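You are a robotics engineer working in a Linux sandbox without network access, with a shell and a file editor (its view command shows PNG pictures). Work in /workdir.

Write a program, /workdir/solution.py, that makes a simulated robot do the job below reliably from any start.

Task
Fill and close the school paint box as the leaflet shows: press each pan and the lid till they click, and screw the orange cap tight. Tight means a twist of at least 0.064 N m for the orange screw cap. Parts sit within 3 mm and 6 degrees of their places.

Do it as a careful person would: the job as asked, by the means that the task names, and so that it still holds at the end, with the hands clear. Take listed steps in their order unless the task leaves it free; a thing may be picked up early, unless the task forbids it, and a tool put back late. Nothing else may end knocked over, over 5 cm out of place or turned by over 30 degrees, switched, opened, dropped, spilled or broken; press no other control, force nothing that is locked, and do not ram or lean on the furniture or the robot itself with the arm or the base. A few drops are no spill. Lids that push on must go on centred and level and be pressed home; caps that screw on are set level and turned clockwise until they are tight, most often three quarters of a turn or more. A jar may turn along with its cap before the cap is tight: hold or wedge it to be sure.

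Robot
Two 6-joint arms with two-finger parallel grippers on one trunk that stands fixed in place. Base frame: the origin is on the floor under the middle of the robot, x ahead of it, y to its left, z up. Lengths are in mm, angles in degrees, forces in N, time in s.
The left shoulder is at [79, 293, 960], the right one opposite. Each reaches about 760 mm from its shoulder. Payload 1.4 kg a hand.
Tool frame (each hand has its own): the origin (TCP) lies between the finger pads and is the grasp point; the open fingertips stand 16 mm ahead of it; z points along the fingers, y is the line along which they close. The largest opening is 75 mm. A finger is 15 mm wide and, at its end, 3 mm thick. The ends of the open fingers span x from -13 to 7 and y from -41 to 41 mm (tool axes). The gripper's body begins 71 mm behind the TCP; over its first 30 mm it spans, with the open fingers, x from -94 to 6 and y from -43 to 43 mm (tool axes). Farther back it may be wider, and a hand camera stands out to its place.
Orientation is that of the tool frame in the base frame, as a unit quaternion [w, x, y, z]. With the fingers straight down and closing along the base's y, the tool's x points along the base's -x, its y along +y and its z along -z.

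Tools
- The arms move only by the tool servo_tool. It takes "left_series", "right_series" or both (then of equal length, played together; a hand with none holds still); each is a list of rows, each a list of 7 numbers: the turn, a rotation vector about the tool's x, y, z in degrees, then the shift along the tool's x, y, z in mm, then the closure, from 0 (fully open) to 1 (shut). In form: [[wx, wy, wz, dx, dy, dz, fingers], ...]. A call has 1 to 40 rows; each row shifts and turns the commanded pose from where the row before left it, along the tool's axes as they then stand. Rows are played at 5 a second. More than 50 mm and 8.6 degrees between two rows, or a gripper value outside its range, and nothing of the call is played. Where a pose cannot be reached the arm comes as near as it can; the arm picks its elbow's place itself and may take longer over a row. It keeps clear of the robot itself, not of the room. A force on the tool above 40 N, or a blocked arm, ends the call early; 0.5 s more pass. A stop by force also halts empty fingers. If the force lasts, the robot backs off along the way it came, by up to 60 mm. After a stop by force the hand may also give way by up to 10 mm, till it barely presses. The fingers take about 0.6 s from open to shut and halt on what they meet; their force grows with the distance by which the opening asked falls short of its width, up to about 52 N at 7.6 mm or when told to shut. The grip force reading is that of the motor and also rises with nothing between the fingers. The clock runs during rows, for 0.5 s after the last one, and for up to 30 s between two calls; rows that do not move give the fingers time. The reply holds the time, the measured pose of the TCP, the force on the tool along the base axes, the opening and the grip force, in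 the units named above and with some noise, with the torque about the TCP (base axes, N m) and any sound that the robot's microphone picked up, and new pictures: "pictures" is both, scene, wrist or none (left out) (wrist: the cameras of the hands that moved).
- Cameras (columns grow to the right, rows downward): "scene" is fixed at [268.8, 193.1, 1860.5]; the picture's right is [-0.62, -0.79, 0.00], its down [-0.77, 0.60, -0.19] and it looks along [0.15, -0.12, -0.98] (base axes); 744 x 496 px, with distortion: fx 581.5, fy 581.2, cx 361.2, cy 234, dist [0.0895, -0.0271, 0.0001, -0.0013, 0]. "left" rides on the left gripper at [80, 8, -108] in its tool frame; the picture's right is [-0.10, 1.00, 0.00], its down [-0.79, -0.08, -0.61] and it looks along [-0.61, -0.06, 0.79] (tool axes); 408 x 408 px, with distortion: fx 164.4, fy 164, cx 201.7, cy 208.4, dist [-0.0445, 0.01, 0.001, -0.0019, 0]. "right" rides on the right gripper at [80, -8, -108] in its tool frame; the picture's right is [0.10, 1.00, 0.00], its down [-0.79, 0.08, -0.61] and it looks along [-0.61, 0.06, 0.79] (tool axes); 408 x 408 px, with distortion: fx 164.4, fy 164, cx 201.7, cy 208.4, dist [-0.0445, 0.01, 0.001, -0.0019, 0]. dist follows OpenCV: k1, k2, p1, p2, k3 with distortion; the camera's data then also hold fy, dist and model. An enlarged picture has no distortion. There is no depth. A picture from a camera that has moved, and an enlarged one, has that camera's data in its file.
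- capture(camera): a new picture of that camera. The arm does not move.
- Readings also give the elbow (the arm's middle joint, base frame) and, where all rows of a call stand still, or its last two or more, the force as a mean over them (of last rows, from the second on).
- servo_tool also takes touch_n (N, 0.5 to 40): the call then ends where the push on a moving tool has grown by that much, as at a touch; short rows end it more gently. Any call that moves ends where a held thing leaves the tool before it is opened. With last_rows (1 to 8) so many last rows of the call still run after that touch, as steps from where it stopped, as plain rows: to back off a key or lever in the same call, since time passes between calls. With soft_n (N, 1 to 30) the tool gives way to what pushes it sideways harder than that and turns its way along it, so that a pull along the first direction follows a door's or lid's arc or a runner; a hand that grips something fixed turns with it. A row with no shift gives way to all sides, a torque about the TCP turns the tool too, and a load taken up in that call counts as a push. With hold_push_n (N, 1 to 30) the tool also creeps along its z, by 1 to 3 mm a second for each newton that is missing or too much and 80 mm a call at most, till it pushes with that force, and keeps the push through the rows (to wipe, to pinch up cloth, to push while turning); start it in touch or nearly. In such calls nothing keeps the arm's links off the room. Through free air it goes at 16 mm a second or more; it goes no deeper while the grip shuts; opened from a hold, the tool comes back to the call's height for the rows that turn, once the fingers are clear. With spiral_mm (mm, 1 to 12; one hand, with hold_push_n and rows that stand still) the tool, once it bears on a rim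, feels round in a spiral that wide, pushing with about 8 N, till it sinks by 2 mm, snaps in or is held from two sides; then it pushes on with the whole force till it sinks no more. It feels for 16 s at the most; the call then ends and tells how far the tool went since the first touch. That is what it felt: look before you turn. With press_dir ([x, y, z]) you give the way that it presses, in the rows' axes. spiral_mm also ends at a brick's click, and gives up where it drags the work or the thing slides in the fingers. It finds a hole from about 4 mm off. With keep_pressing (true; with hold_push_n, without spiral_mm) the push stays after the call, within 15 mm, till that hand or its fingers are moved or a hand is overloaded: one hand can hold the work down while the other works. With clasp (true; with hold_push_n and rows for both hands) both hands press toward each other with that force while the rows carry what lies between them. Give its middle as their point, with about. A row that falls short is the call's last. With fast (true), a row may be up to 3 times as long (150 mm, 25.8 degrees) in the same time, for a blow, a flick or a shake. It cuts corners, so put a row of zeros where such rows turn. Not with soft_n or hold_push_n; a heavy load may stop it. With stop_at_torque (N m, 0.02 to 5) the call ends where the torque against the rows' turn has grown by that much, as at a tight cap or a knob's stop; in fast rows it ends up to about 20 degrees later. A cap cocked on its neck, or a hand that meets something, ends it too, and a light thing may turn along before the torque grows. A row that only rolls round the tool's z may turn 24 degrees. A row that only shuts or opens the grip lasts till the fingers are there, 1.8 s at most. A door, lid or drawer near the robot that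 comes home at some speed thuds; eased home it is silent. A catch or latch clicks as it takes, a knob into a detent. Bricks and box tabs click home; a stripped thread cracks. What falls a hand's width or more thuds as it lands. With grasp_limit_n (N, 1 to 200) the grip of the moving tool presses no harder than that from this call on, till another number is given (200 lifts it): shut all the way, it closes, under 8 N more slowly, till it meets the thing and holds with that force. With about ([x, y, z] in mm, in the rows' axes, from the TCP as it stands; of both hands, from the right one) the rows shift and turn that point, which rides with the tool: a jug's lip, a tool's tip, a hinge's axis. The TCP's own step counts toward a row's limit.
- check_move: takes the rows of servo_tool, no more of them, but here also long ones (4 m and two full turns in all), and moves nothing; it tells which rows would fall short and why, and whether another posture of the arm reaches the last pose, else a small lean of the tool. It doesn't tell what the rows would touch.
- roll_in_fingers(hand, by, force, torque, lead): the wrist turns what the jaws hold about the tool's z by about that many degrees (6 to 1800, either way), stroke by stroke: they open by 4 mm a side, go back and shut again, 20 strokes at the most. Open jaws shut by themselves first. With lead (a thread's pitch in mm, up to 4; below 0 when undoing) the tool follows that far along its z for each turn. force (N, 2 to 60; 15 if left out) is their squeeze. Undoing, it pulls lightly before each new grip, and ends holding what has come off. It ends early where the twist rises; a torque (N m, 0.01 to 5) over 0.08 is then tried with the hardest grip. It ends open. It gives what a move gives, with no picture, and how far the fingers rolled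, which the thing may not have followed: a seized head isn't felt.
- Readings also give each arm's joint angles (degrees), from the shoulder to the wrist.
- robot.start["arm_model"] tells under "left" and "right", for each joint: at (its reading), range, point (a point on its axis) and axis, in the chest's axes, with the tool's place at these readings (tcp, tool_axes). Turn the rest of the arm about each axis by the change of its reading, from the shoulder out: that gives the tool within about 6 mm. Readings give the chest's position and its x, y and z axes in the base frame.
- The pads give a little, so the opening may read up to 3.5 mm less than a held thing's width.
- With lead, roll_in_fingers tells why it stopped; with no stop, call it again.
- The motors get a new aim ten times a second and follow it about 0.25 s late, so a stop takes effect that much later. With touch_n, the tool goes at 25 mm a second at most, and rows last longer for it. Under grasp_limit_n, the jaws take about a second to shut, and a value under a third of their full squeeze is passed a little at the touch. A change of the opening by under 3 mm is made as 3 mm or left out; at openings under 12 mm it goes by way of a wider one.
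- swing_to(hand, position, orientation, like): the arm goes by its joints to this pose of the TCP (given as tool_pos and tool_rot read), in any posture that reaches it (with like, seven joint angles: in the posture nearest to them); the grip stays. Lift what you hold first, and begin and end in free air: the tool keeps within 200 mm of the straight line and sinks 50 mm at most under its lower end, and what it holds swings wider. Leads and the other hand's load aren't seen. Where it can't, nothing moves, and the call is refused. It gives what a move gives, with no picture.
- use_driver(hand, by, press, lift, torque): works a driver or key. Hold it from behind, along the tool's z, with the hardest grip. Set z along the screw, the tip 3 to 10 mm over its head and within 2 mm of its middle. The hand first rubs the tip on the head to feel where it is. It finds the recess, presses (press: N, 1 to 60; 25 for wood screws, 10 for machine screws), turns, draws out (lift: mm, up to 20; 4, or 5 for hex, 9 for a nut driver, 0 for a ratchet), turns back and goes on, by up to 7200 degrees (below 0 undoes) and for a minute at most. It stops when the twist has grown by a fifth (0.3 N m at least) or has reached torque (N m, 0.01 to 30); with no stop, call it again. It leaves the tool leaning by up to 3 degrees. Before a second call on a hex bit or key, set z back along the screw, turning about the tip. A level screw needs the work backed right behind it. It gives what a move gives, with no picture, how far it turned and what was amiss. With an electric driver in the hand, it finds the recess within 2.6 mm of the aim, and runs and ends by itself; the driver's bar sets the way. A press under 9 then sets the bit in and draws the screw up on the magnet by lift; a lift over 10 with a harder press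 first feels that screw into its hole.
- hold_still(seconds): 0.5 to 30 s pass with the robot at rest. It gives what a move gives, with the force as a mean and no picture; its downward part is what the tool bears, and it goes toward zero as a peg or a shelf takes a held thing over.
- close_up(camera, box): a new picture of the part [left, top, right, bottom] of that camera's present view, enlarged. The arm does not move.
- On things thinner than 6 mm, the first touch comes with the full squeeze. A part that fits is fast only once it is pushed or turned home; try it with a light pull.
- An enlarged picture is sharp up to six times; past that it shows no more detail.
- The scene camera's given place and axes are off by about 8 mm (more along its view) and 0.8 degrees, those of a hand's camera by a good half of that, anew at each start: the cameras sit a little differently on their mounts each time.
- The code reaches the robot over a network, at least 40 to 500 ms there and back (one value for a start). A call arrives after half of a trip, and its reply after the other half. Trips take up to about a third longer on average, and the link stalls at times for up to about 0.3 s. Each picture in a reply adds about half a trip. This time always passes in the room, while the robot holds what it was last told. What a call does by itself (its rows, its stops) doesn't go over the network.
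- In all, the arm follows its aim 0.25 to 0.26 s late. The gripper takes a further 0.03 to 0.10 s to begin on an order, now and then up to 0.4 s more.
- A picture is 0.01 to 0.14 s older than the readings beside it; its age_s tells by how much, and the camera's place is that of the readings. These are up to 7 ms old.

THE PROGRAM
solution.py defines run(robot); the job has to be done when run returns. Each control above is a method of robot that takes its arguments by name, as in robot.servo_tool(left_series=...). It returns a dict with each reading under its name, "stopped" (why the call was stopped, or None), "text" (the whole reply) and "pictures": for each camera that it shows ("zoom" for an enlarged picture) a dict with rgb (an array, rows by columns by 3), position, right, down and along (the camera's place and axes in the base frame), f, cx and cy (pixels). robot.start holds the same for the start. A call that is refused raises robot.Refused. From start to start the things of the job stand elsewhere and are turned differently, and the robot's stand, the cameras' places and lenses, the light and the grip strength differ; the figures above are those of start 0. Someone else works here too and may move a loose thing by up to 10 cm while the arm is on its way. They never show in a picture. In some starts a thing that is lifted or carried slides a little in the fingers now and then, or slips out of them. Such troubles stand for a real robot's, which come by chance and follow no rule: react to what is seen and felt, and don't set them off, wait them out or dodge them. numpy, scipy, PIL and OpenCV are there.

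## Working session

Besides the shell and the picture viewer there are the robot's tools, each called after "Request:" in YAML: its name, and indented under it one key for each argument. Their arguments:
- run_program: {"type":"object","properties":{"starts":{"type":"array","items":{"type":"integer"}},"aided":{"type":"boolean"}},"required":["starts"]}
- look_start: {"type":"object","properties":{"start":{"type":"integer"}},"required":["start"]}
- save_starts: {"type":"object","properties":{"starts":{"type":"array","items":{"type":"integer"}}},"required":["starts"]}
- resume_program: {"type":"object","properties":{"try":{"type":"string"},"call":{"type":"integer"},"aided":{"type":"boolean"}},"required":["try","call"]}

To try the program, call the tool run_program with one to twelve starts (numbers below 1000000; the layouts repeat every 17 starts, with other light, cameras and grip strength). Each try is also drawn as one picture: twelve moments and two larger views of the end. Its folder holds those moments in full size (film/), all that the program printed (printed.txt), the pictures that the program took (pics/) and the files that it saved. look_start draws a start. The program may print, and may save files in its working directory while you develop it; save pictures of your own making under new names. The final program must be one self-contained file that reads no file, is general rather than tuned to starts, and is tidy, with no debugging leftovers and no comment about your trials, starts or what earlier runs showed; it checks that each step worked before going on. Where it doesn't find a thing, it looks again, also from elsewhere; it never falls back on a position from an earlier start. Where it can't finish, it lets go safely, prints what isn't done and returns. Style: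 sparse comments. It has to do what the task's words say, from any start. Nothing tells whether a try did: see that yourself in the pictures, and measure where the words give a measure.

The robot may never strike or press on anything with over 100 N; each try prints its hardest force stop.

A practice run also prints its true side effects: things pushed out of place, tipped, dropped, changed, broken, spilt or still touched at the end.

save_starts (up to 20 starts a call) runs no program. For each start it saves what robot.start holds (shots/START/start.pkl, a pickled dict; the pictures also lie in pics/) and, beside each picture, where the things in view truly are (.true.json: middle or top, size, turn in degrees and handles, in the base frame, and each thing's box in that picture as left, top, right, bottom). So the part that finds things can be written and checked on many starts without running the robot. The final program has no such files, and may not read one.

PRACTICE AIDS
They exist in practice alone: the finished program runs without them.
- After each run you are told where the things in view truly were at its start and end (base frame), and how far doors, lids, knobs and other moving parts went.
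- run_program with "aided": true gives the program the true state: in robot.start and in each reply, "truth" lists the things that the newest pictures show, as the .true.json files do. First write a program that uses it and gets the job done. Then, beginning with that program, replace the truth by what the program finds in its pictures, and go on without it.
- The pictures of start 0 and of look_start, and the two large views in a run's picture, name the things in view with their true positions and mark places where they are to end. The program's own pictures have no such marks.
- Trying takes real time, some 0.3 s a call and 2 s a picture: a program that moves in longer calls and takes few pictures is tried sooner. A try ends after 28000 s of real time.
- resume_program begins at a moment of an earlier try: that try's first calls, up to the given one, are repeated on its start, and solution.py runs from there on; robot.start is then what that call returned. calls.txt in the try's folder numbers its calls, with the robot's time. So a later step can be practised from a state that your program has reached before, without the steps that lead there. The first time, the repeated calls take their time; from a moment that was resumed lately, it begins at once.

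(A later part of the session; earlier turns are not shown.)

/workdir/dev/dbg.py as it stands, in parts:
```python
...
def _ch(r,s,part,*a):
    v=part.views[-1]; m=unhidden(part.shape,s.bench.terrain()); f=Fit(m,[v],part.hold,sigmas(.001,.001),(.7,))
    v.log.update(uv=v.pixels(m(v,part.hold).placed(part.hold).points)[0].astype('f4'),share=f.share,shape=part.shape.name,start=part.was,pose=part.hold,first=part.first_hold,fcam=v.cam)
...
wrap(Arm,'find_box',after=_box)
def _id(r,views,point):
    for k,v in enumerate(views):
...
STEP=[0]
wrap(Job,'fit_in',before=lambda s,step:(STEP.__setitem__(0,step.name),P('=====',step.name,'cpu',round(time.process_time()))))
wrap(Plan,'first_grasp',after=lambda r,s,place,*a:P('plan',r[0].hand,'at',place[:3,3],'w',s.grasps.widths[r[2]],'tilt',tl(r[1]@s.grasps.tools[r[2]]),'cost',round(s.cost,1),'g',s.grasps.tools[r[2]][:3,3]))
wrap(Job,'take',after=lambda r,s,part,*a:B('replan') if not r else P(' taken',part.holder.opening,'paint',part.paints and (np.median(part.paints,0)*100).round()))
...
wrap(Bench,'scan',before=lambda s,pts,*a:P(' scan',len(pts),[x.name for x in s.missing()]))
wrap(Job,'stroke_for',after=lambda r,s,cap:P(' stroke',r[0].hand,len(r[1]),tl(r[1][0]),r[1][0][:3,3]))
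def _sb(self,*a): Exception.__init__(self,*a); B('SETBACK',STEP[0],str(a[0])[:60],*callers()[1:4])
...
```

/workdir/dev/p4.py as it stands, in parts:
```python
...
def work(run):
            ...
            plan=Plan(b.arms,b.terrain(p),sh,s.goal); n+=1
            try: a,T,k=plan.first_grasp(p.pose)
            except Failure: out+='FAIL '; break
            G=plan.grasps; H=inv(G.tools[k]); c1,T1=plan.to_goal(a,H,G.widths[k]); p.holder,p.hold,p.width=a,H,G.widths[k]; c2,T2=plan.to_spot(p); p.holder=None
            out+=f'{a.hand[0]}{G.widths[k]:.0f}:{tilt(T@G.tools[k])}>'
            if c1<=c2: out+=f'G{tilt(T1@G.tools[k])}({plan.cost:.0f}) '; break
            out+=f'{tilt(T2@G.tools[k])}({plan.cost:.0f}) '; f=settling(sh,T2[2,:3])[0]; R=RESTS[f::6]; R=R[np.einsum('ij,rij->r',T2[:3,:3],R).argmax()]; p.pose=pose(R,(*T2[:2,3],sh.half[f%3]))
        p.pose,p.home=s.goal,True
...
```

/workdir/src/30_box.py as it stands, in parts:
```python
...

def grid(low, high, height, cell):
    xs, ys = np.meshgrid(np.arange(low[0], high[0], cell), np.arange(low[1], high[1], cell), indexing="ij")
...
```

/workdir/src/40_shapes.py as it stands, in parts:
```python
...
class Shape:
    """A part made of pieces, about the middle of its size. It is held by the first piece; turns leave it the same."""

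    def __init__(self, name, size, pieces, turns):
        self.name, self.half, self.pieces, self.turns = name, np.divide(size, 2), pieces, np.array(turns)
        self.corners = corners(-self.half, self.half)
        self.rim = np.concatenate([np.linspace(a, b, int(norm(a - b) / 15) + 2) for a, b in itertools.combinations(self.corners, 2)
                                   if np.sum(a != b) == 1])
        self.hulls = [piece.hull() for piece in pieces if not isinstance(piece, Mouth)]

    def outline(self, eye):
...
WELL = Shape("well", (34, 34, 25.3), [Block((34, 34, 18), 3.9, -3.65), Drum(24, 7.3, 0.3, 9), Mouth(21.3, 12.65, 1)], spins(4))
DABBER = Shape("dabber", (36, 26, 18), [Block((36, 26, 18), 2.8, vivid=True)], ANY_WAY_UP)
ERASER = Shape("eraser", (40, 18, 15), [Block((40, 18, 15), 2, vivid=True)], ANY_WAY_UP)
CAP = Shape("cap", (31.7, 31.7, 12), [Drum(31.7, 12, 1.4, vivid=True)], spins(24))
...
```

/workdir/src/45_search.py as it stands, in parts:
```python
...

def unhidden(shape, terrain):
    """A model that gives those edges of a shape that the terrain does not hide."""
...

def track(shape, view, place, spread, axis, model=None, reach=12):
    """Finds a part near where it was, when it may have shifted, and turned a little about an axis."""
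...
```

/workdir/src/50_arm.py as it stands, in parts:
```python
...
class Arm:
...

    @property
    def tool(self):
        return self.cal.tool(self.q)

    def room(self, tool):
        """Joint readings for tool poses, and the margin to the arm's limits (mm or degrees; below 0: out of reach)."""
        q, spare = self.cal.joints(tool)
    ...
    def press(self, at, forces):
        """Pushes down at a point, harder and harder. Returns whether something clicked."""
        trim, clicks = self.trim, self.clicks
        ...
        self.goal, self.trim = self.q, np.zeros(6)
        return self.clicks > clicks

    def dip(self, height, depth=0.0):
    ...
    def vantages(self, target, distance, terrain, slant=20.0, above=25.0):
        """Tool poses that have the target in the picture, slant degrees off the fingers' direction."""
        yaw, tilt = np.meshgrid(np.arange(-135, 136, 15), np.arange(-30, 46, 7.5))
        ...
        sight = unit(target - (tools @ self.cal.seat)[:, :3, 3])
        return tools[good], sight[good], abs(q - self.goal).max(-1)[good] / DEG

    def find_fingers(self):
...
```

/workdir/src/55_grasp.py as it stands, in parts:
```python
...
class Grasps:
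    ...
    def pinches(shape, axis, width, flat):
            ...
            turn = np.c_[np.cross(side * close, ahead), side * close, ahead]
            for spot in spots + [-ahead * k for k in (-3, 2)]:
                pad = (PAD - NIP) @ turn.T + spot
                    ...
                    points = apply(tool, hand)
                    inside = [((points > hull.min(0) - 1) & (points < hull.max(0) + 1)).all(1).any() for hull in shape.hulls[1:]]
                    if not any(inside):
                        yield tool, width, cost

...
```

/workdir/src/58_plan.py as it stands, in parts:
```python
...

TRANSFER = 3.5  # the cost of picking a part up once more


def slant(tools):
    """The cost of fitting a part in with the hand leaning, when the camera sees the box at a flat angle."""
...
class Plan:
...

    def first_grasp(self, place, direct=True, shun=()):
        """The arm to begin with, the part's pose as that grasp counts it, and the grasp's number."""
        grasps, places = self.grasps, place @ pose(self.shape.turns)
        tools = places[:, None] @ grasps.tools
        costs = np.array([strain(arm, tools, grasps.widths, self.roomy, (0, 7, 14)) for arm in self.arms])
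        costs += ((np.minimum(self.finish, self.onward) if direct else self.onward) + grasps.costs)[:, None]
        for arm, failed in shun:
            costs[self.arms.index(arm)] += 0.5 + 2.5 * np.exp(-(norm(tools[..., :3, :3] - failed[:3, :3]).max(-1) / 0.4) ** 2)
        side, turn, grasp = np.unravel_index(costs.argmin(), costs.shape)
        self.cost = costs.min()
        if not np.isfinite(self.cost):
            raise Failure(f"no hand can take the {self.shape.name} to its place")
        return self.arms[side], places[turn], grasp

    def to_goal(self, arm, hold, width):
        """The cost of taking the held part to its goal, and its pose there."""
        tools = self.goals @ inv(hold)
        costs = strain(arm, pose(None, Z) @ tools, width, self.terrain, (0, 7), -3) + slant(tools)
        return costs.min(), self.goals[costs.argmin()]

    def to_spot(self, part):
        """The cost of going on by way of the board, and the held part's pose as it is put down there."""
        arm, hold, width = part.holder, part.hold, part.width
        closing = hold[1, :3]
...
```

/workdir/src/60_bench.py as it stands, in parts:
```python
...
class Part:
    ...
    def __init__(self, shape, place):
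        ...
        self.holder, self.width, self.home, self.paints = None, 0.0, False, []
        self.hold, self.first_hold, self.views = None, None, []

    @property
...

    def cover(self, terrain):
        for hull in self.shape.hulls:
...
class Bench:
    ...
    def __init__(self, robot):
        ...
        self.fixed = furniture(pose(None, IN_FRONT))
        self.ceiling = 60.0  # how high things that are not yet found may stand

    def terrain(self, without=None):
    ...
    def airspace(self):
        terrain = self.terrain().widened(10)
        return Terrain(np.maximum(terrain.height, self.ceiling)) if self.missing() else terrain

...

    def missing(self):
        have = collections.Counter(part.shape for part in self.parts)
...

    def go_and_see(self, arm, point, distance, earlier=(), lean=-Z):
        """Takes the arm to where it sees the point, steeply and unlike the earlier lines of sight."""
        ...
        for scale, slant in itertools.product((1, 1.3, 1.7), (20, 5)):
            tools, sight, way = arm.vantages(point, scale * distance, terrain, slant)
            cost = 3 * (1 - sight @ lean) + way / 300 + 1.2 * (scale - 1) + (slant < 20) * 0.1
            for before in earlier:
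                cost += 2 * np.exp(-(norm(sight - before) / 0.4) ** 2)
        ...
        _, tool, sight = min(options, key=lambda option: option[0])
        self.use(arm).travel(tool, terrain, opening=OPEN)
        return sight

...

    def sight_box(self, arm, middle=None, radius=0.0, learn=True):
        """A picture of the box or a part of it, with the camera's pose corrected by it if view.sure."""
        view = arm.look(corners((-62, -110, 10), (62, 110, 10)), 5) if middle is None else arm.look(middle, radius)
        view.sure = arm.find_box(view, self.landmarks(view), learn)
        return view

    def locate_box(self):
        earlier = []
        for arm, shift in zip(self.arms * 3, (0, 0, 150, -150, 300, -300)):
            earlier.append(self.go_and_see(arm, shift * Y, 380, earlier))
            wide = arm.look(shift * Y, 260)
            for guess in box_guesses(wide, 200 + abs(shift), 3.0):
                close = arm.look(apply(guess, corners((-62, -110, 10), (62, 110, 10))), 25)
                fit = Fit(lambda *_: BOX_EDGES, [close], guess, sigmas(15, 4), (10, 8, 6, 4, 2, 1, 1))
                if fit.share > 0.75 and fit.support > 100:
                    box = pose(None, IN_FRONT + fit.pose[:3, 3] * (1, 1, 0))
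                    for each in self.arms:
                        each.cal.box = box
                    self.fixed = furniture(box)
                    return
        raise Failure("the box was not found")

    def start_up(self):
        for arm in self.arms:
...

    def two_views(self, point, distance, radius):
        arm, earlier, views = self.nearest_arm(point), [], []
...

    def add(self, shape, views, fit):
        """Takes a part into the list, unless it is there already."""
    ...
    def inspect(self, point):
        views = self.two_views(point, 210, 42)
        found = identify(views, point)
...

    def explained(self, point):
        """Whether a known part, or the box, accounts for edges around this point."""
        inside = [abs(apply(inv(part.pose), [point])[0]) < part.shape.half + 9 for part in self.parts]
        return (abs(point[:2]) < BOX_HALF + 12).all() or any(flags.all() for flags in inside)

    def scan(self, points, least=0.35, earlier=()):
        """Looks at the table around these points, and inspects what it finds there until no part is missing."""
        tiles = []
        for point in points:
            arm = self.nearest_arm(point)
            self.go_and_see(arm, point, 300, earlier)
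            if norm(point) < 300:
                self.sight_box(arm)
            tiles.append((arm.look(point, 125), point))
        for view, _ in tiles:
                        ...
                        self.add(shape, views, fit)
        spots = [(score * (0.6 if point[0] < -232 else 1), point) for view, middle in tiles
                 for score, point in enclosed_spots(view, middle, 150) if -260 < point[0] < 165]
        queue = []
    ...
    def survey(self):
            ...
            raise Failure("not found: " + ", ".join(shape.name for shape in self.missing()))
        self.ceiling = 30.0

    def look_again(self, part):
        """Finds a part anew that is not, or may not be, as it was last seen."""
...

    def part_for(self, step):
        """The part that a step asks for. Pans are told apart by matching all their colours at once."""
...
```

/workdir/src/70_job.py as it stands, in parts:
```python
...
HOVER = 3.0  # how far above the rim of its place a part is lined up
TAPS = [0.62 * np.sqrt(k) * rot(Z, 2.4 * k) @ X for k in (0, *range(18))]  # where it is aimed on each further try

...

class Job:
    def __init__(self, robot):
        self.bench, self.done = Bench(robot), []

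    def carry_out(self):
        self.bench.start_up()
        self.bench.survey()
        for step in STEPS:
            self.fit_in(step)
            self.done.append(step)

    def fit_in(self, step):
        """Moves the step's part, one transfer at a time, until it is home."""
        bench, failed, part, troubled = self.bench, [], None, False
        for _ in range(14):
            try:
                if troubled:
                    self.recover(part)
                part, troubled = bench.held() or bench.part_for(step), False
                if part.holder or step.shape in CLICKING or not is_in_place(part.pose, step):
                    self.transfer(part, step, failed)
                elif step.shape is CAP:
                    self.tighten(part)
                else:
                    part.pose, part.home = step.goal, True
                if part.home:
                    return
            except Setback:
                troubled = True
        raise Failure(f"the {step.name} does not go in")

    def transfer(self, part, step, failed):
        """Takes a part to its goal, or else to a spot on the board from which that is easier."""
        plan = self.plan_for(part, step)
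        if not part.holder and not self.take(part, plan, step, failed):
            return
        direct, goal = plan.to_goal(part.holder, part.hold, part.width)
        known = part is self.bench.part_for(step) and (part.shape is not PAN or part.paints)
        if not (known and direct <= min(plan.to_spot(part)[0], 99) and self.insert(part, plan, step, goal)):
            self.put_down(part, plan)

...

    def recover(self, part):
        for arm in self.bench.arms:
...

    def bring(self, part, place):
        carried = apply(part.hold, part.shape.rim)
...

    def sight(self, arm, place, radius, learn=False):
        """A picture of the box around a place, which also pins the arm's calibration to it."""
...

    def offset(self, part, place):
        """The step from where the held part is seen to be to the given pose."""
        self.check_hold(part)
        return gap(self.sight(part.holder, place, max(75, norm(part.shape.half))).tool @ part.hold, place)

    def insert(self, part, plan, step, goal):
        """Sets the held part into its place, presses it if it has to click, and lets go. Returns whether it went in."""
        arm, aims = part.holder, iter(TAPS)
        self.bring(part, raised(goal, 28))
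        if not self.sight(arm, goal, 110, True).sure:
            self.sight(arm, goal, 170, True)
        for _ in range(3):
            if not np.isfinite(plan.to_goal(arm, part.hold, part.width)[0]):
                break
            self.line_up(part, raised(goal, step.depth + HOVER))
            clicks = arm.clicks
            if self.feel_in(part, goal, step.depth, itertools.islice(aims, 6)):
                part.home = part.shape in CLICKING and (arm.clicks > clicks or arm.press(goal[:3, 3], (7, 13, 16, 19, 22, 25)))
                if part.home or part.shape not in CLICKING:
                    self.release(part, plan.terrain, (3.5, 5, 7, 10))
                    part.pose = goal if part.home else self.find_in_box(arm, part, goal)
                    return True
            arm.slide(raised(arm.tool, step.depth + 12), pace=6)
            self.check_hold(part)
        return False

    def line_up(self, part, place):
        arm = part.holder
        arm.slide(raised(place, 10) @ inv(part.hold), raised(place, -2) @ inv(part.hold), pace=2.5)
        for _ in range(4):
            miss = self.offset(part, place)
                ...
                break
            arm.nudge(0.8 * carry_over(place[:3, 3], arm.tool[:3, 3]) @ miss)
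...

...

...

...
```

View /workdir/pics/a.png

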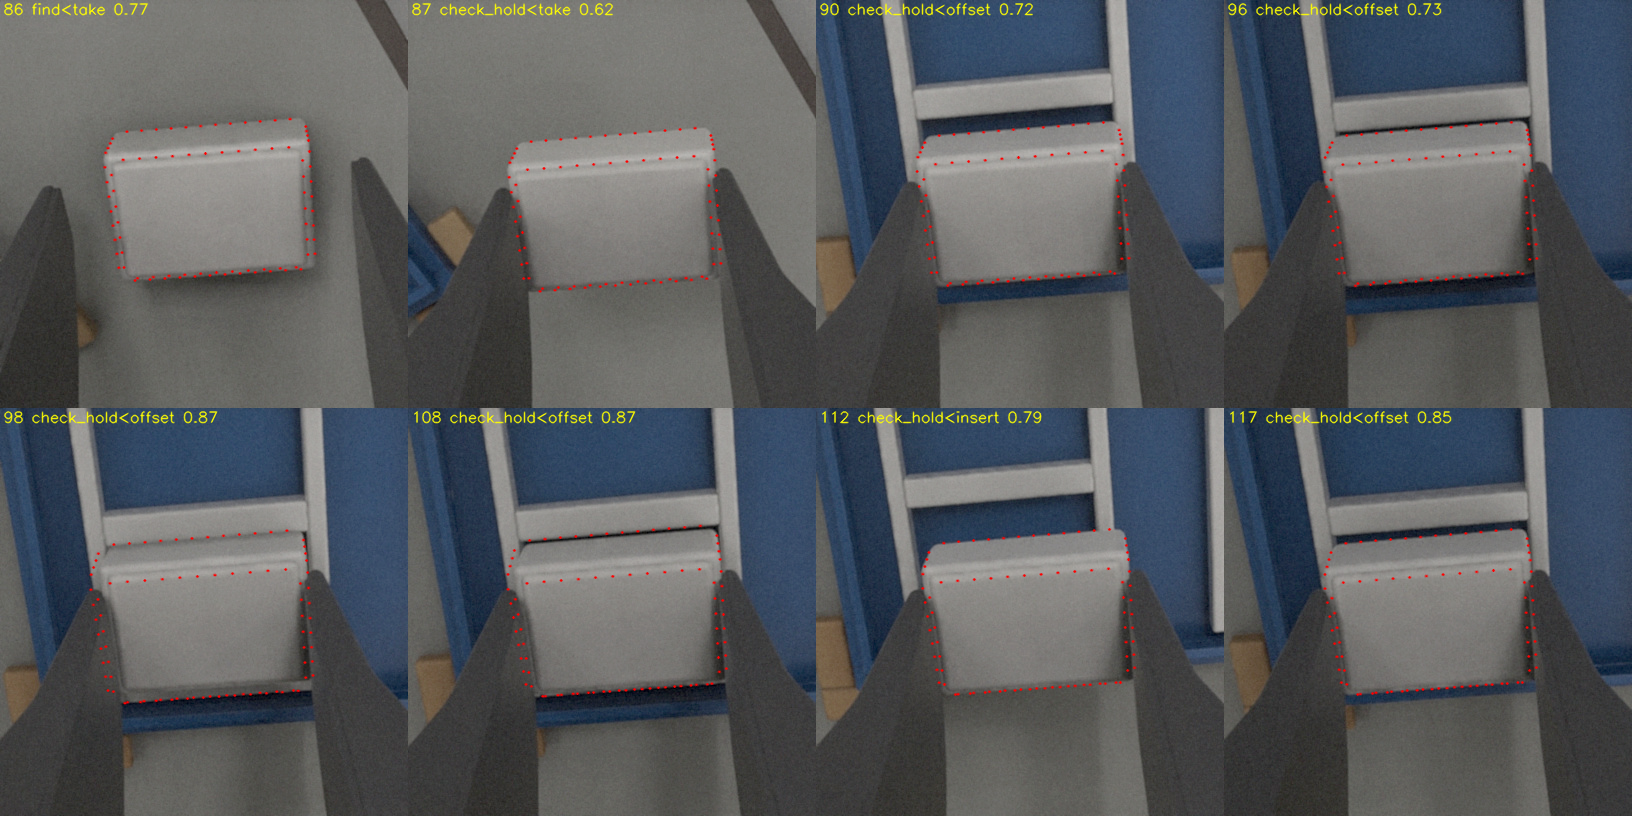

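```bash
cd /workdir && cat > dev/ed.py <<'E'
def sub(f,a,b,n=1):
    f='/workdir/'+f; s=open(f).read(); assert s.count(a)>=1,(f,a); open(f,'w').write(s.replace(a,b) if n==0 else s.replace(a,b,n))
def cut(f,a,b,new):
    f='/workdir/'+f; s=open(f).read(); i=s.index(a); j=s.index(b,i) if b else len(s); open(f,'w').write(s[:i]+new+s[j:])
E
python - <<'E'
import sys; sys.path.insert(0,'dev')
from ed import *
f='src/40_shapes.py'
sub(f,'''    """A part made of pieces, about the middle of its size. It is held by the first piece; turns leave it the same."""

    def __init__(self, name, size, pieces, turns):
        self.name, self.half, self.pieces, self.turns = name, np.divide(size, 2), pieces, np.array(turns)
''','''    """A part made of pieces, about the middle of its size. The turns leave it the same.

    It is held by its first piece, which the grip makes narrower by the share squash.
    """

    def __init__(self, name, size, pieces, turns, squash=0.0):
        self.name, self.half, self.pieces, self.turns = name, np.divide(size, 2), pieces, np.array(turns)
        self.squash = squash
''')
sub(f,'2.8, vivid=True)], ANY_WAY_UP)','2.8, vivid=True)], ANY_WAY_UP, 0.17)')
sub(f,'2, vivid=True)], ANY_WAY_UP)','2, vivid=True)], ANY_WAY_UP, 0.03)')
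f='src/45_search.py'
cut(f,'def unhidden(','def track(','''def unhidden(shape, terrain, held=False):
    """A model that gives those edges of a shape that the terrain does not hide. A held one is posed in tool axes."""
    def model(view, place):
        edges, closing = shape.edges(view, place), place[1, :3]
        edges.points = edges.points - held * shape.squash * np.outer(edges.points @ closing, closing)
        points, eye = apply(view.frame @ place, edges.points), apply(view.frame, [view.eye])
        path = points[:, None] + unit(eye - points)[:, None] * np.arange(2, 30, 3)[:, None]
        return edges[terrain.clearance(path) > 0]
    return model


def seat_fit(shape, terrain, views, place):
    """How well a part shows right at a place, going only by those of its edges whose look is known."""
    def model(view, _):
        edges = unhidden(shape, terrain)(view, place)
        return edges[edges.sign != 0]
    return Fit(model, views, place, sigmas((0.7, 0.7, 1.2), 1.2), (3, 2, 1.5, 1, 0.7))


''')
f='src/30_box.py'
sub(f,'''def grid(''','''def over_box(point, margin=0.0):
    return bool((abs(point[:2]) < BOX_HALF + margin).all())


def grid(''')
f='src/50_arm.py'
sub(f,'''        """Tool poses that have the target in the picture, slant degrees off the fingers' direction."""''','''        """Tool poses that see the target slant degrees off the fingers' direction, their lines of sight and costs."""''')
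sub(f,'''        return tools[good], sight[good], abs(q - self.goal).max(-1)[good] / DEG
''','''        return tools[good], sight[good], abs(q - self.goal).max(-1)[good] / (300 * DEG) + 1.2 * np.exp(-margin[good] / 10)
''')
sub(f,'''        """Pushes down at a point, harder and harder. Returns whether something clicked."""''','''        """Pushes down at a point, harder and harder, until something clicks."""''')
sub(f,'''        return self.clicks > clicks
''','')
f='src/55_grasp.py'
sub(f,'for k in (-3, 2)]','for k in (-3, 2, 5, 8, 11)]')
sub(f,'''                    inside = [((points > hull.min(0) - 1) & (points < hull.max(0) + 1)).all(1).any() for hull in shape.hulls[1:]]
                    if not any(inside):
''','''                    if not any((abs(points - piece.centre) < piece.half + (1, 1, 3)).all(1).any() for piece in shape.solids[1:]):
''')
sub('src/40_shapes.py','''        self.hulls = [piece.hull() for piece in pieces if not isinstance(piece, Mouth)]
''','''        self.solids = [piece for piece in pieces if not isinstance(piece, Mouth)]
        self.hulls = [piece.hull() for piece in self.solids]
''')
f='src/58_plan.py'
cut(f,'    def first_grasp(','    def to_goal(','''    def first_grasp(self, place, direct=True, shun=()):
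        """The best way to pick the part up. Where it is hard to get at, the hand may come in a little askew."""
        grasps, places, options = self.grasps, place @ pose(self.shape.turns), []
        square = places[:, None] @ grasps.tools
        later = (np.minimum(self.finish, self.onward) if direct else self.onward) + grasps.costs
        for twist, lean in itertools.product((0, -5, 5, -10, 10), (0, -2.5, 2.5)):
            turns = rot(Z, twist * DEG) @ square[..., :3, :3] @ rot(Y, lean * DEG)
            tools = pose(turns, square[..., :3, 3] + (square[..., :3, :3] - turns) @ NIP)
            now = np.array([strain(arm, tools, grasps.widths, self.roomy, (0, 7, 14)) for arm in self.arms])
            costs = now + later[:, None] + abs(twist) / 8
            for arm, failed in shun:
                costs[self.arms.index(arm)] += 0.5 + 2.5 * np.exp(-(norm(turns - failed[:3, :3]).max(-1) / 0.4) ** 2)
            best = side, turn, k = np.unravel_index(costs.argmin(), costs.shape)
            options.append(Pick(costs[best], self.arms[side], places[turn], inv(places[turn]) @ tools[turn, k],
                                inv(grasps.tools[k]), grasps.widths[k]))
            if len(options) == 1 and now[best] < 3.5 and np.isfinite(costs[best]):
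                break
        pick = min(options, key=lambda option: option.cost)
        if not np.isfinite(pick.cost):
            raise Failure(f"no hand can take the {self.shape.name} to its place")
        return pick

''')
sub(f,'''TRANSFER = 3.5  # the cost of picking a part up once more
''','''TRANSFER = 3.5  # the cost of picking a part up once more
# place: the part's pose; grasp: the tool's pose in its frame; hold: its pose in tool axes once it is pinched.
Pick = collections.namedtuple("Pick", "cost arm place grasp hold width")
''')
f='src/60_bench.py'
sub(f,'''        self.hold, self.first_hold, self.views = None, None, []
''','''        self.hold, self.first_hold, self.taken_hold, self.views = None, None, None, []
''')
sub(f,'''    def cover(self, terrain):''','''    @property
    def shortfall(self):
        """How much narrower than the part the opening of the hand that holds it is."""
        return self.width * (1 - self.shape.squash) - self.holder.opening

    def cover(self, terrain):''')
sub(f,'''    def missing(self):''','''    def clicks(self):
        return sum(arm.clicks for arm in self.arms)

    def missing(self):''')
sub(f,'''            tools, sight, way = arm.vantages(point, scale * distance, terrain, slant)
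            cost = 3 * (1 - sight @ lean) + way / 300 + 1.2 * (scale - 1) + (slant < 20) * 0.1
''','''            tools, sight, cost = arm.vantages(point, scale * distance, terrain, slant)
            cost += 3 * (1 + sight[:, 2]) + 1.2 * (scale - 1) + (slant < 20) * 0.1
''')
sub(f,'earlier=(), lean=-Z)','earlier=())')
sub(f,'''        self.use(arm).travel(tool, terrain, opening=OPEN)
        return sight''','''        with contextlib.suppress(Setback):
            self.use(arm).travel(tool, terrain, opening=OPEN)
        return sight''')
cut(f,'    def sight_box(','    def locate_box(','''    def sight_box(self, arm, middle=None, radius=0.0, learn=True):
        """A picture of the box, with the camera's pose corrected by it if view.sure.

        A picture of just a part of it also pins the arm's calibration there.
        """
        view = arm.look(corners((-62, -110, 10), (62, 110, 10)), 5) if middle is None else arm.look(middle, radius)
        view.sure = arm.find_box(view, self.landmarks(view), learn)
        if view.sure and middle is not None:
            arm.cal.pin(view.q, view.cam)
        return view

    def landmarks_seen(self, view):
        """Those landmarks that show in a view, and those that should but do not."""
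        edges, _, _, strength = find_steps(view, self.landmarks(view), 0.7)
        return edges[strength > 3.5 * view.grain], edges[strength <= 3.5 * view.grain]

    def covered_spots(self, view):
        """Points in the box where something unknown hides the landmarks, each with a score."""
        lost = self.landmarks_seen(view)[1].points
        near = norm(lost[:, None] - lost) < 18
        return [(some.sum() / 30, view.on_plane(view.pixels(lost[some].mean(0))[0], 20)) for some in near]

''')
cut(f,'    def two_views(','    def add(','''    def views_of(self, point, distance, radius, count=2):
        """Pictures of a point from several sides. In the box, its landmarks are masked out."""
        arm, earlier, views = self.nearest_arm(point), [], []
        for _ in range(count):
            earlier.append(self.go_and_see(arm, point, distance, earlier))
            pinned = over_box(point) and self.sight_box(arm, point, 110).sure
            views.append(arm.look(point, radius))
            if pinned:
                marks = self.landmarks_seen(views[-1])[0]
                for spot, along in zip(marks.points, marks.along):
                    views[-1].block([spot - 2 * along, spot + 2 * along], 0.2)
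        return views

''')
sub(f,'self.two_views(','self.views_of(',0)
cut(f,'    def explained(','    def scan(','''    def explained(self, point):
        """Whether a known part accounts for edges around this point."""
        return any((abs(apply(inv(part.pose), [point])[0]) < part.shape.half + 9 * (not part.home)).all() for part in self.parts)

''')
sub(f,'''        tiles = []
        for point in points:''','''        tiles, spots = [], []
        for point in points:''')
sub(f,'''            if norm(point) < 300:
                self.sight_box(arm)
''','''            view = self.sight_box(arm) if norm(point) < 300 else None
            if view and view.sure and norm(point) < 120 and self.surveyed:
                spots += self.covered_spots(view)
''')
sub(f,'''        spots = [(score * (0.6 if point[0] < -232 else 1), point) for view, middle in tiles
                 for score, point in enclosed_spots(view, middle, 150) if -260 < point[0] < 165]''','''        spots += [(score * (0.6 if point[0] < -232 else 1), point) for view, middle in tiles
                  for score, point in enclosed_spots(view, middle, 150) if -260 < point[0] < 165 and not over_box(point, 12)]''')
sub(f,'''        self.ceiling = 60.0  # how high things that are not yet found may stand
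''','''        self.surveyed = False
''')
sub(f,'''        terrain = self.terrain().widened(10)
        return Terrain(np.maximum(terrain.height, self.ceiling)) if self.missing() else terrain''','''        """The terrain with room to spare, raised everywhere while the place of some part is unknown."""
        terrain = self.terrain().widened(10)
        return Terrain(np.maximum(terrain.height, 30 if self.surveyed else 60)) if self.missing() else terrain''')
sub(f,'        self.ceiling = 30.0\n','        self.surveyed = True\n')
cut(f,'    def look_again(','    def part_for(','''    def look_in_box(self, part):
        """Measures the pose of a part that is in the box about where it was thought to be. Returns whether it is."""
        shape, terrain, radius = part.shape, self.terrain(part), norm(part.shape.half) + 18
        views, model = self.views_of(part.spot, max(210, 2 * radius), radius, 3), unhidden(shape, terrain)
        fit = seat_fit(shape, terrain, views, part.pose)
        if fit.share < 0.8:
            starts = [track(shape, view, part.pose, sigmas(3, 5), axis, model).pose for view in views for axis in (X, Y, Z)]
            fit = max((Fit(model, views, start, sigmas(4, 8), (4, 3, 2, 1, 0.7), slack=0.3) for start in [part.pose] + starts),
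                      key=lambda each: each.merit)
        found = fit.share > (0.4 if shape is LID else 0.6)
        part.pose = fit.pose if found else part.pose
        return found

    def look_again(self, part):
        """Finds a part anew that is not, or may not be, as it was last seen."""
        point = part.spot * (1, 1, 0) + (18 if over_box(part.spot) else 6) * Z
        if over_box(point) and part in self.parts and self.look_in_box(part):
            return
        self.parts = [other for other in self.parts if other is not part]
        if part.shape in SKETCHES:
            self.inspect(point)
        for offsets in ([0 * X], [90 * Y, -90 * Y]):
            if self.missing():
                self.scan([point * (1, 1, 0) + offset for offset in offsets])
        self.survey()

''')
f='src/70_job.py'
sub(f,'''TAPS = [''','''PUSHES = (7, 13, 16, 19, 22, 25)
THREAD = 3.0  # how far the cap sinks as it is screwed down
TAPS = [''')
cut(f,'class Job:','    def transfer(','''class Job:
    def __init__(self, robot):
        self.bench, self.done, self.clicks = Bench(robot), [], 0

    @property
    def clicked(self):
        return self.bench.clicks() > self.clicks

    def carry_out(self):
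        self.bench.start_up()
        self.bench.survey()
        for step in STEPS:
            if step.shape is LID:
                self.review()
            self.fit_in(step)
            self.done.append(step)

    def review(self):
        """Makes sure that the parts which merely lie in their places have stayed there."""
        for step in STEPS:
            if step.shape in (BRUSH, ERASER, DABBER):
                part = next(part for part in self.bench.parts if part.shape is step.shape)
                arm = self.bench.nearest_arm(part.spot)
                self.bench.go_and_see(arm, part.spot, 230)
                if self.seat_seen(arm, part, step.goal).share < 0.8:
                    part.home = False
                    self.fit_in(step, part)

    def fit_in(self, step, doubted=None):
        """Moves the step's part, one transfer at a time, until it is home."""
        bench, part, failed, poked = self.bench, doubted, [], False
        self.clicks = bench.clicks()
        for _ in range(16):
            try:
                if doubted:
                    self.recover(part, step)
                part, doubted = part if self.clicked and part else bench.held() or bench.part_for(step), None
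                if self.clicked and step.shape in CLICKING and not part.holder:
                    part.pose, part.home = step.goal, True
                elif part.holder or poked or not is_in_place(part.pose, step):
                    poked = False
                    self.transfer(part, step, failed)
                elif step.shape in CLICKING:
                    poked = True
                    self.poke(part, step)
                elif step.shape is CAP:
                    self.tighten(part, step)
                else:
                    part.pose, part.home = step.goal, True
                if part.home:
                    return
            except Setback:
                doubted = part
        raise Failure(f"the {step.name} does not go in")

''')
cut(f,'    def recover(','    def bring(','''    def recover(self, part, step):
        """Gets the hands into free air, and finds out where the part is."""
        seated = self.clicked and step.shape in CLICKING
        if part.holder and (seated or part.shortfall > 6):
            part.pose, part.holder = part.holder.tool @ part.hold, None
        for arm in self.bench.arms:
            if not arm.parked:
                if part.holder is not arm and arm.asked == 0:
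                    arm.let_go(min(max(arm.opening + 6, 20), OPEN))
                arm.slide(raised(arm.tool, 35), pace=12, may_stop=True)
        if not part.holder and not seated:
            self.bench.look_again(part)

    def find(self, arm, part, place, first=False):
        """The pose in which the arm's camera sees a part that is expected about a place, at its last known height."""
        ray = place[:3, 3] - arm.cal.camera(arm.q)[:3, 3]
        place, spread = moved(place, ray * (part.spot[2] - place[2, 3]) / ray[2]), sigmas((4, 4, 2), (2, 2, 5))
        model = unhidden(part.shape, self.bench.terrain(part)) if over_box(part.spot) else None
        view = arm.look(apply(place, part.shape.corners), 12 if first else 6)
        fit = track(part.shape, view, place, spread, Z, model)
        if first and fit.share < 0.65:
            view = arm.look(apply(place, part.shape.corners), 30)
            fit = max(fit, track(part.shape, view, place, 1.5 * spread, Z, model, 25), key=lambda each: each.share)
        stranger = Part(part.shape, fit.pose)
        stranger.note_paint(view, fit.pose)
        if fit.share < (0.35 if part.shape is LID else 0.5) or (norm(gap(place, fit.pose)[:3]) > 10 and part.unlikeness(stranger) > 0.3):
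            raise Setback("the part is not where it was")
        part.paints += stranger.paints
        return fit.pose

    def take(self, part, plan, step, failed):
        """Picks a part up. Returns False if, seen from close by, it lies so that another grasp is needed."""
        _, arm, expected, grasp, hold, part.width = plan.first_grasp(part.pose, part.shape is not PAN or bool(part.paints), failed)
        failed.append((arm, expected @ grasp))
        opening = widest_opening(expected @ grasp, part.width, plan.roomy, (7, 10, 14))
        self.bench.use(arm).travel(backed(expected @ grasp, 32), self.bench.airspace(), opening=opening)
        if over_box(part.spot):
            self.bench.sight_box(arm, part.spot, 110)
        place = self.find(arm, part, expected, True)
        if norm(gap(expected, place)[3:]) > 12 * DEG or arm.room(place @ grasp)[1] < -4:
            part.pose = place
            return False
        for height in (12, 0, 0):
            if norm(gap(arm.tool, place @ grasp)[:3]) < 1.2:
                break
            arm.slide(backed(place @ grasp, height), pace=10 if height else 4)
            arm.settle(1.0)
            place = self.find(arm, part, place)
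        arm.grip(0, grasp_limit_n=step.grip)
        part.pose, part.holder, part.views = place, arm, []
        if abs(part.shortfall - 1.5) > 4.5:
            part.holder = None
            arm.let_go(opening)
            raise Setback("the fingers missed the part")
        part.hold = part.first_hold = part.taken_hold = moved(hold, gap(hold, inv(arm.tool) @ place) * (1, 0, 1, 0, 1, 0))
        arm.slide(raised(arm.cal.tool(arm.goal), 30), pace=12)
        self.check_hold(part)
        failed.pop()
        return True

    def check_hold(self, part):
        """Measures how the part sits between the fingers, from all pictures since it last slid.

        The pictures tell little of its distance, so it is taken to slide only as its weight pulls it.
        """
        arm, model = part.holder, unhidden(part.shape, self.bench.terrain(), True)
        if part.shortfall > 6:
            raise Setback("the part has slipped out")
        view = arm.look(apply(arm.tool @ part.hold, part.shape.corners), 7)
        view.cam, view.frame = arm.cal.mount(), view.tool
        across = np.r_[np.cross(Y, unit(part.hold[:3, 3] - view.eye)), 0, 0, 0]
        spread = np.diag(sigmas(0.4, (0.7, 2.5, 0.7)) ** 2) + np.outer(across, across)
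        steady = Fit(model, [view], part.hold, spread, (1.5, 1, 0.7))
        if steady.share < 0.8:
            up = np.r_[view.tool[2, :3] * (1, 0, 1), 0, 0, 0]
            loose = spread + 16 * np.outer(up, up) + np.diag(sigmas(0, (0, 8, 0)) ** 2)
            slid = track(part.shape, view, part.hold, loose, Y, model)
            if slid.share > 0.6 and slid.merit > steady.merit + 0.2 * steady.count and gap(part.taken_hold, slid.pose) @ up < 3:
                part.hold, part.first_hold, part.views = slid.pose, slid.pose, []
        part.views = part.views[-3:] + [view]
        part.hold = Fit(model, part.views, part.hold, spread, (1.5, 1, 0.7), part.first_hold).pose

''')
cut(f,'    def sight(','    def stroke_for(','''    def offset(self, part, place):
        """The step from where the held part is seen to be to the given pose."""
        self.check_hold(part)
        view = self.bench.sight_box(part.holder, place[:3, 3], max(75, norm(part.shape.half)), False)
        miss = gap(view.tool @ part.hold, place)
        if norm(miss[:3]) > 25:
            raise Setback("the part is far off its place")
        return miss

    def insert(self, part, plan, step, goal):
        """Sets the held part into its place, presses it if it has to click, and lets go. Returns whether it went in."""
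        arm, aims = part.holder, iter(TAPS)
        self.bring(part, raised(goal, 28))
        if not any(self.bench.sight_box(arm, goal[:3, 3], radius).sure for radius in (110, 170)):
            return False
        for _ in range(3):
            if not np.isfinite(plan.to_goal(arm, part.hold, part.width)[0]):
                break
            self.line_up(part, raised(goal, step.depth + HOVER))
            if self.feel_in(part, goal, step.depth, itertools.islice(aims, 6)):
                if part.shape in CLICKING and not self.clicked:
                    arm.press(goal[:3, 3], PUSHES[:-1])
                self.release(part, plan.terrain, (3.5, 5, 7, 10))
                part.pose = goal
                if part.shape not in CLICKING and self.seat_seen(arm, part, goal).share < 0.85:
                    raise Setback("the part may not be in its place")
                return True
            arm.slide(raised(arm.tool, step.depth + 12), pace=6)
            self.check_hold(part)
        return False

    def line_up(self, part, place):
        arm = part.holder
        arm.slide(raised(place, 10) @ inv(part.hold), raised(place, -2) @ inv(part.hold), pace=2.5)
        for _ in range(4):
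            miss = self.offset(part, place)
            if abs(miss[:2]).max() < 0.6 and abs(miss[2]) < 2 and abs(miss[3:]).max() * norm(part.shape.half) < 0.8:
                break
            arm.nudge(0.8 * carry_over(place[:3, 3], arm.tool[:3, 3]) @ miss)
            arm.dip(8)

    def feel_in(self, part, goal, depth, aims):
        """Sets the part down lightly, again and again and aiming anew each time, until it sinks past the rim."""
        arm, floor = part.holder, -0.55 * depth
        arm.dip(0, HOVER + depth + 3)
        for aim in (*aims, None):
            miss = self.offset(part, goal)
            if self.clicked or (miss[2] > floor and norm(miss[:2]) < 3):
                return True
            if aim is None or norm(miss[:2]) > 8:
                return False
            floor = min(floor, max(miss[2], -depth - 2) + 0.6 * depth)
            # The part rests on the rim, so its height shows how far off its distance from the camera is.
            sight = unit(goal[:3, 3] - arm.cal.camera(arm.q)[:3, 3])
            miss[:3] += aim - sight * np.clip(miss[2] + depth, -1.5, 1.5) * sight[2] / (sight[2] ** 2 + 0.4)
            arm.nudge(0.8 * carry_over(goal[:3, 3], arm.tool[:3, 3]) @ (miss * (1, 1, 0, 0, 0, 1)))
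            arm.dip(depth + 10)

    def seat_seen(self, arm, part, place):
        """The fit of a part to a place in the box, as the arm's camera sees it from where it is."""
        self.bench.sight_box(arm, place[:3, 3], max(75, norm(part.shape.half)), False)
        return seat_fit(part.shape, self.bench.terrain(part), [arm.look(apply(place, part.shape.corners), 8)], place)

    def poke(self, part, step):
        """Presses a part that lies in its place home, with the shut fingertips."""
        arms, terrain = self.bench.arms, self.bench.terrain().widened(3)
        top = np.r_[step.goal[:2, 3], terrain.at(part.spot)]
        turns = facing(YAWS[:, None], TILTS[TILTS >= 0]).reshape(-1, 3, 3)
        tools = pose(turns, top + 6 * Z - turns @ (3, 0, TIP))
        costs = np.array([strain(arm, tools, 0, terrain, (0, 0), 2) + slant(tools) + arm.parked for arm in arms])
        side, k = np.unravel_index(costs.argmin(), costs.shape)
        if not np.isfinite(costs[side, k]):
            return
        arm = self.bench.use(arms[side])
        arm.travel(raised(tools[k], 15), self.bench.airspace(), opening=0)
        self.bench.sight_box(arm, top, 110)
        arm.slide(tools[k], pace=4)
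        arm.settle()
        arm.touch_down()
        arm.press(top, PUSHES)
        arm.slide(raised(arm.tool, 30), pace=10)
        arm.grip(OPEN)
        if not self.clicked:
            raise Setback("the part does not click")

''')
sub(f,'tools = pose(rot(Z, angles), cap.spot - 2 * Z)[:, None] @ grasps.tools','tools = pose(rot(Z, angles), spot)[:, None] @ grasps.tools')
sub(f,'def stroke_for(self, cap):','def stroke_for(self, cap, spot):')
sub(f,'return arm, pose(None, 2 * Z - cap.spot) @ stroke','return arm, pose(None, -spot) @ stroke')
cut(f,'    def tighten(','    def stand_clear(','''    def tighten(self, cap, step):
        """Turns the cap stroke by stroke, with a light push, until it has sunk and twice resists the turn."""
        arm, stroke = self.stroke_for(cap, step.goal[:3, 3] - THREAD * Z)
        opening, halfway, stops = 2 * CAP.half[0] + 9, raised(step.goal, -THREAD / 2), 0
        self.bench.use(arm).travel(raised(step.goal, 25) @ stroke[0], self.bench.airspace(), opening=opening)
        for _ in range(24):
            fit = self.seat_seen(arm, cap, halfway)
            if fit.share < 0.6:
                raise Setback("the cap is not on its neck")
            cap.pose = pose(None, fit.pose[:3, 3])
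            if stops > 1 and cap.spot[2] < halfway[2, 3] + 0.3:
                arm.rise(32)
                cap.home = True
                return
            arm.slide(cap.pose @ stroke[0], pace=6)
            arm.settle()
            arm.grip(0, grasp_limit_n=20)
            start, commands = arm.tool, []
            for arm.goal in arm.cal.joints(cap.pose @ stroke)[0]:
                commands.append(arm.goal + arm.trim + arm.load(-3 * Z, cap.spot))
            arm.play(commands[:1] * 2)
            stop = arm.play(commands[1:] + commands[-1:] * 2, may_stop=True, stop_at_torque=0.16)
            stops = stops + 1 if stop and "torque" in stop else 0
            back = stroke[:max(round(-gap(start, arm.tool)[5] / (TURN_STEP * DEG)), 1)][::-1]
            arm.let_go(opening)
            arm.follow(arm.cal.joints(cap.pose @ back)[0])
        raise Failure("the cap does not get tight")

''')
# dev files
f='dev/dbg.py'
sub(f,"wrap(Plan,'first_grasp',after=lambda r,s,place,*a:P('plan',r[0].hand,'at',place[:3,3],'w',s.grasps.widths[r[2]],'tilt',tl(r[1]@s.grasps.tools[r[2]]),'cost',round(s.cost,1),'g',s.grasps.tools[r[2]][:3,3]))","wrap(Plan,'first_grasp',after=lambda r,s,place,*a:P('plan',r.arm.hand,'at',place[:3,3],'w',r.width,'tilt',tl(r.place@r.grasp),'cost',round(r.cost,1),'g',r.grasp[:3,3],'askew',round(norm(log(r.hold@r.grasp))/DEG),'margin',round(r.arm.room(r.place@r.grasp)[1])))")
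sub(f,"before=lambda s,step:(STEP","before=lambda s,step,*a:(STEP")
sub(f,"after=lambda r,s,cap:P(' stroke'","after=lambda r,s,cap,*a:P(' stroke'")
sub(f,"m=unhidden(part.shape,s.bench.terrain());","m=unhidden(part.shape,s.bench.terrain(),True);")
sub(f,"def _id(",'''def _seat(f,shape,terrain,views,place):
    for v in views: v.log.update(uv=v.pixels(unhidden(shape,terrain)(v,f.pose).placed(f.pose).points)[0].astype('f4'),share=f.share,shape=shape.name,start=place,pose=f.pose,fcam=v.cam)
    P('   seat',shape.name,len(views),round(f.share,2),f.count,dg(gap(place,f.pose)))
wrap(globals(),'seat_fit',after=_seat)
wrap(Bench,'look_in_box',after=lambda r,s,part:P('  in_box',r,part.spot,part.pose[2,:3]*100))
wrap(Job,'poke',before=lambda s,part,step:B(' poke',step.name))
def _id(''')
f='dev/p4.py'
sub(f,"try: a,T,k=plan.first_grasp(p.pose)","try: k=plan.first_grasp(p.pose)")
cut(f,"            G=plan.grasps;","f=settling",'''            a,H=k.arm,k.hold; c1,T1=plan.to_goal(a,H,k.width); p.holder,p.hold,p.width=a,H,k.width; c2,T2=plan.to_spot(p); p.holder=None
            sk=round(norm(log(H@k.grasp))/DEG); out+=f'{a.hand[0]}{k.width:.0f}:{tilt(k.place@k.grasp)}{f"~{sk}" if sk else ""}>'
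            if c1<=c2: out+=f'G{tilt(T1@inv(H))}({k.cost:.0f}) '; break
            out+=f'{tilt(T2@inv(H))}({k.cost:.0f}) '; ''')
E
python dev/p4.py 025_start{27,24,30,37,17,29}; cat dev/z9.py
```

```text
025_start27 [519. 145.]: | whi r32:0>0(7) l22:15>G15(3) | yel r22:15>8(7) l32:7>G7(3) | ora r32:37>23(10) l32:7>G7(3) | red l22:23>G22(5) | pin r22:15>8(8) l32:15>G15(3) | pur r22:22>15(8) l32:22>G22(4) | blu l22:8>G8(3) | tea r22:1>0(6) l32:0>G0(2) | gre l32:15>G15(3) | bro l22:30>G30(6) | gre r32:0>0(7) l32:7>G7(3) | bla l32:36>G38(6) | wat l34:22>G23(5) | cap l32:23>G22(2) | bru l9:7>G8(0) | era l18:31>G0(4) | dab l26:44>G15(3) | lid l60:35>G38(3)  n=25 t=14
025_start24 [512.  81.]: | whi r32:37>38(9) l22:15>G15(3) | yel r22:1>0(8) l32:15>G15(4) | ora l22:22>G22(5) | red l32:44>G45(9) | pin r22:45>G45(9) | pur r22:38>G38(7) | blu l22:29>G30(6) | tea r32:14>15(7) l32:0>G0(2) | gre r22:7>0(7) l32:7>G7(3) | bro r32:1>0(7) l32:7>G7(3) | gre l22:31>G30(6) | bla r32:28>G30(5) | wat r34:36>G30(8) | cap l32:42~5>53(11) r32:30>G30(2) | bru l9:0>G0(1) | era l40:15>G15(3) | dab l36:22>G22(3) | lid l12:28>G30(3)  n=24 t=14
025_start30 [544. -53.]: | whi r22:45>G45(8) | yel r22:38>G38(8) | ora r22:45>G45(9) | red r22:31>G30(6) | pin r22:31>45(14) r22:30>G30(6) | pur r22:31>G30(6) | blu r22:30>G30(6) | tea r22:28>G30(6) | gre r32:30>G30(6) | bro r22:22>G22(5) | gre r32:22>G23(4) | bla r32:14>G15(3) | wat l34:37>38(10) r34:22>G22(5) | cap r32:22>G22(1) | bru l9:16>G15(1) | era r40:24>G23(4) | dab l26:15>15(5) r26:7>G7(1) | lid l60:37>G38(3)  n=21 t=11
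025_start37 [560. -15.]: | whi r22:15>8(10) l22:38>G38(6) | yel r22:0>0(11) l22:38>G38(7) | ora r22:45>G45(9) | red r22:45>G45(9) | pin r22:38>G38(9) | pur r22:37>G38(7) | blu r32:30>22(8) l32:22>G22(3) | tea r22:37>G38(8) | gre r22:37>G38(7) | bro r22:30>G30(6) | gre r22:23>G22(5) | bla r32:15>G15(4) | wat l34:52~5>52(15) r34:30>G30(6) | cap r32:31>G30(2) | bru l9:16>G15(2) | era l18:3>15(6) r18:7>G7(2) | dab l36:14>15(6) r26:7>G7(2) | lid l60:37>G38(3)  n=24 t=12
025_start17 [576.  84.]: | whi l22:23>G22(4) | yel l22:38>G38(7) | ora r22:22>15(10) l22:30>G30(6) | red r22:45>30(12) l22:30>G30(6) | pin r32:1>0(11) l22:30>G30(7) | pur r32:0>0(11) l22:38>G38(7) | blu r22:1>0(7) l32:0>G0(2) | tea r32:38>30(9) l32:7>G7(3) | gre l22:37>G38(7) | bro r32:29>22(8) l32:7>G7(3) | gre l32:45>37(9) l32:15>G15(3) | bla r22:37>G38(7) | wat l34:45>G45(9) | cap l32:37>G38(3) | bru l9:1>G0(1) | era l40:23>G22(3) | dab l36:30>37(9) r36:30>G30(4) | lid l60:22>G23(1)  n=27 t=13
025_start29 [572.  92.]: | whi r22:38>23(10) l22:22>G22(4) | yel r22:1>0(10) l22:30>G30(6) | ora l22:29>G30(6) | red l22:30>G30(6) | pin r22:0>0(11) l22:38>G38(7) | pur r22:0>0(11) l22:38>G38(7) | blu r32:15>15(7) l32:7>G7(3) | tea r32:23>15(7) l32:7>G7(3) | gre r22:1>0(7) l32:7>G7(3) | bro r32:37>30(9) l32:15>G15(3) | gre l22:37>G38(8) | bla r32:37>30(10) l32:22>G22(4) | wat l34:44>23(18) l34:37>G52(11) | cap l32:38>G38(4) | bru l9:7>G7(1) | era l40:23>G22(3) | dab l26:8>G30(4) | lid l60:34>G38(3)  n=28 t=13
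from lib import *
class R:
    Refused=KeyError
    def __init__(s): s.start=load('shots/4/start.pkl')
r=R(); j=Job(r); a=j.bench.arms[0]
def servo(**k):
    rows=np.array(k['left_series']); assert len(rows)<=40 and norm(rows[:,3:6]).max()<50
    for w in rows: r.T=r.T@pose(exp(w[:3]*DEG),w[3:6])
    x,y,z,w=Rotation.from_matrix(r.T[:3,:3]).as_quat(); return dict(r.start,left_tool_pos=r.T[:3,3],left_tool_rot=[w,x,y,z],stopped=None,text='')
r.T=a.read; r.servo_tool=servo; r.swing_to=lambda **k:dict(r.start,stopped=None,text='')
a.travel(pose(facing(0,0),(0,0,50)),j.bench.airspace()); print(a.tool[:3,3]); a.dip(8); a.dip(0,11); print(a.tool[:3,3]); a.cal.pin(a.q,moved(a.cal.camera(a.q),(3,0,0,0,.02,0))); print(a.tool[:3,3],a.cal.joints(a.tool)[0]-a.q)
a.touch_down(); print(a.tool[:3,3],a.press(0*X,(7,13)),a.room(a.tool)[1])
p=Part(PAN,pose(None,(-100,-200,7.5))); j.bench.parts=[p]; t=time.time(); pl=j.plan_for(p,STEPS[0]); print(time.time()-t,pl.first_grasp(p.pose,True,[(a,a.tool)])[2],is_in_place(p.pose,STEPS[0]),[is_in_place(s.goal,s) for s in STEPS[11:]])
```

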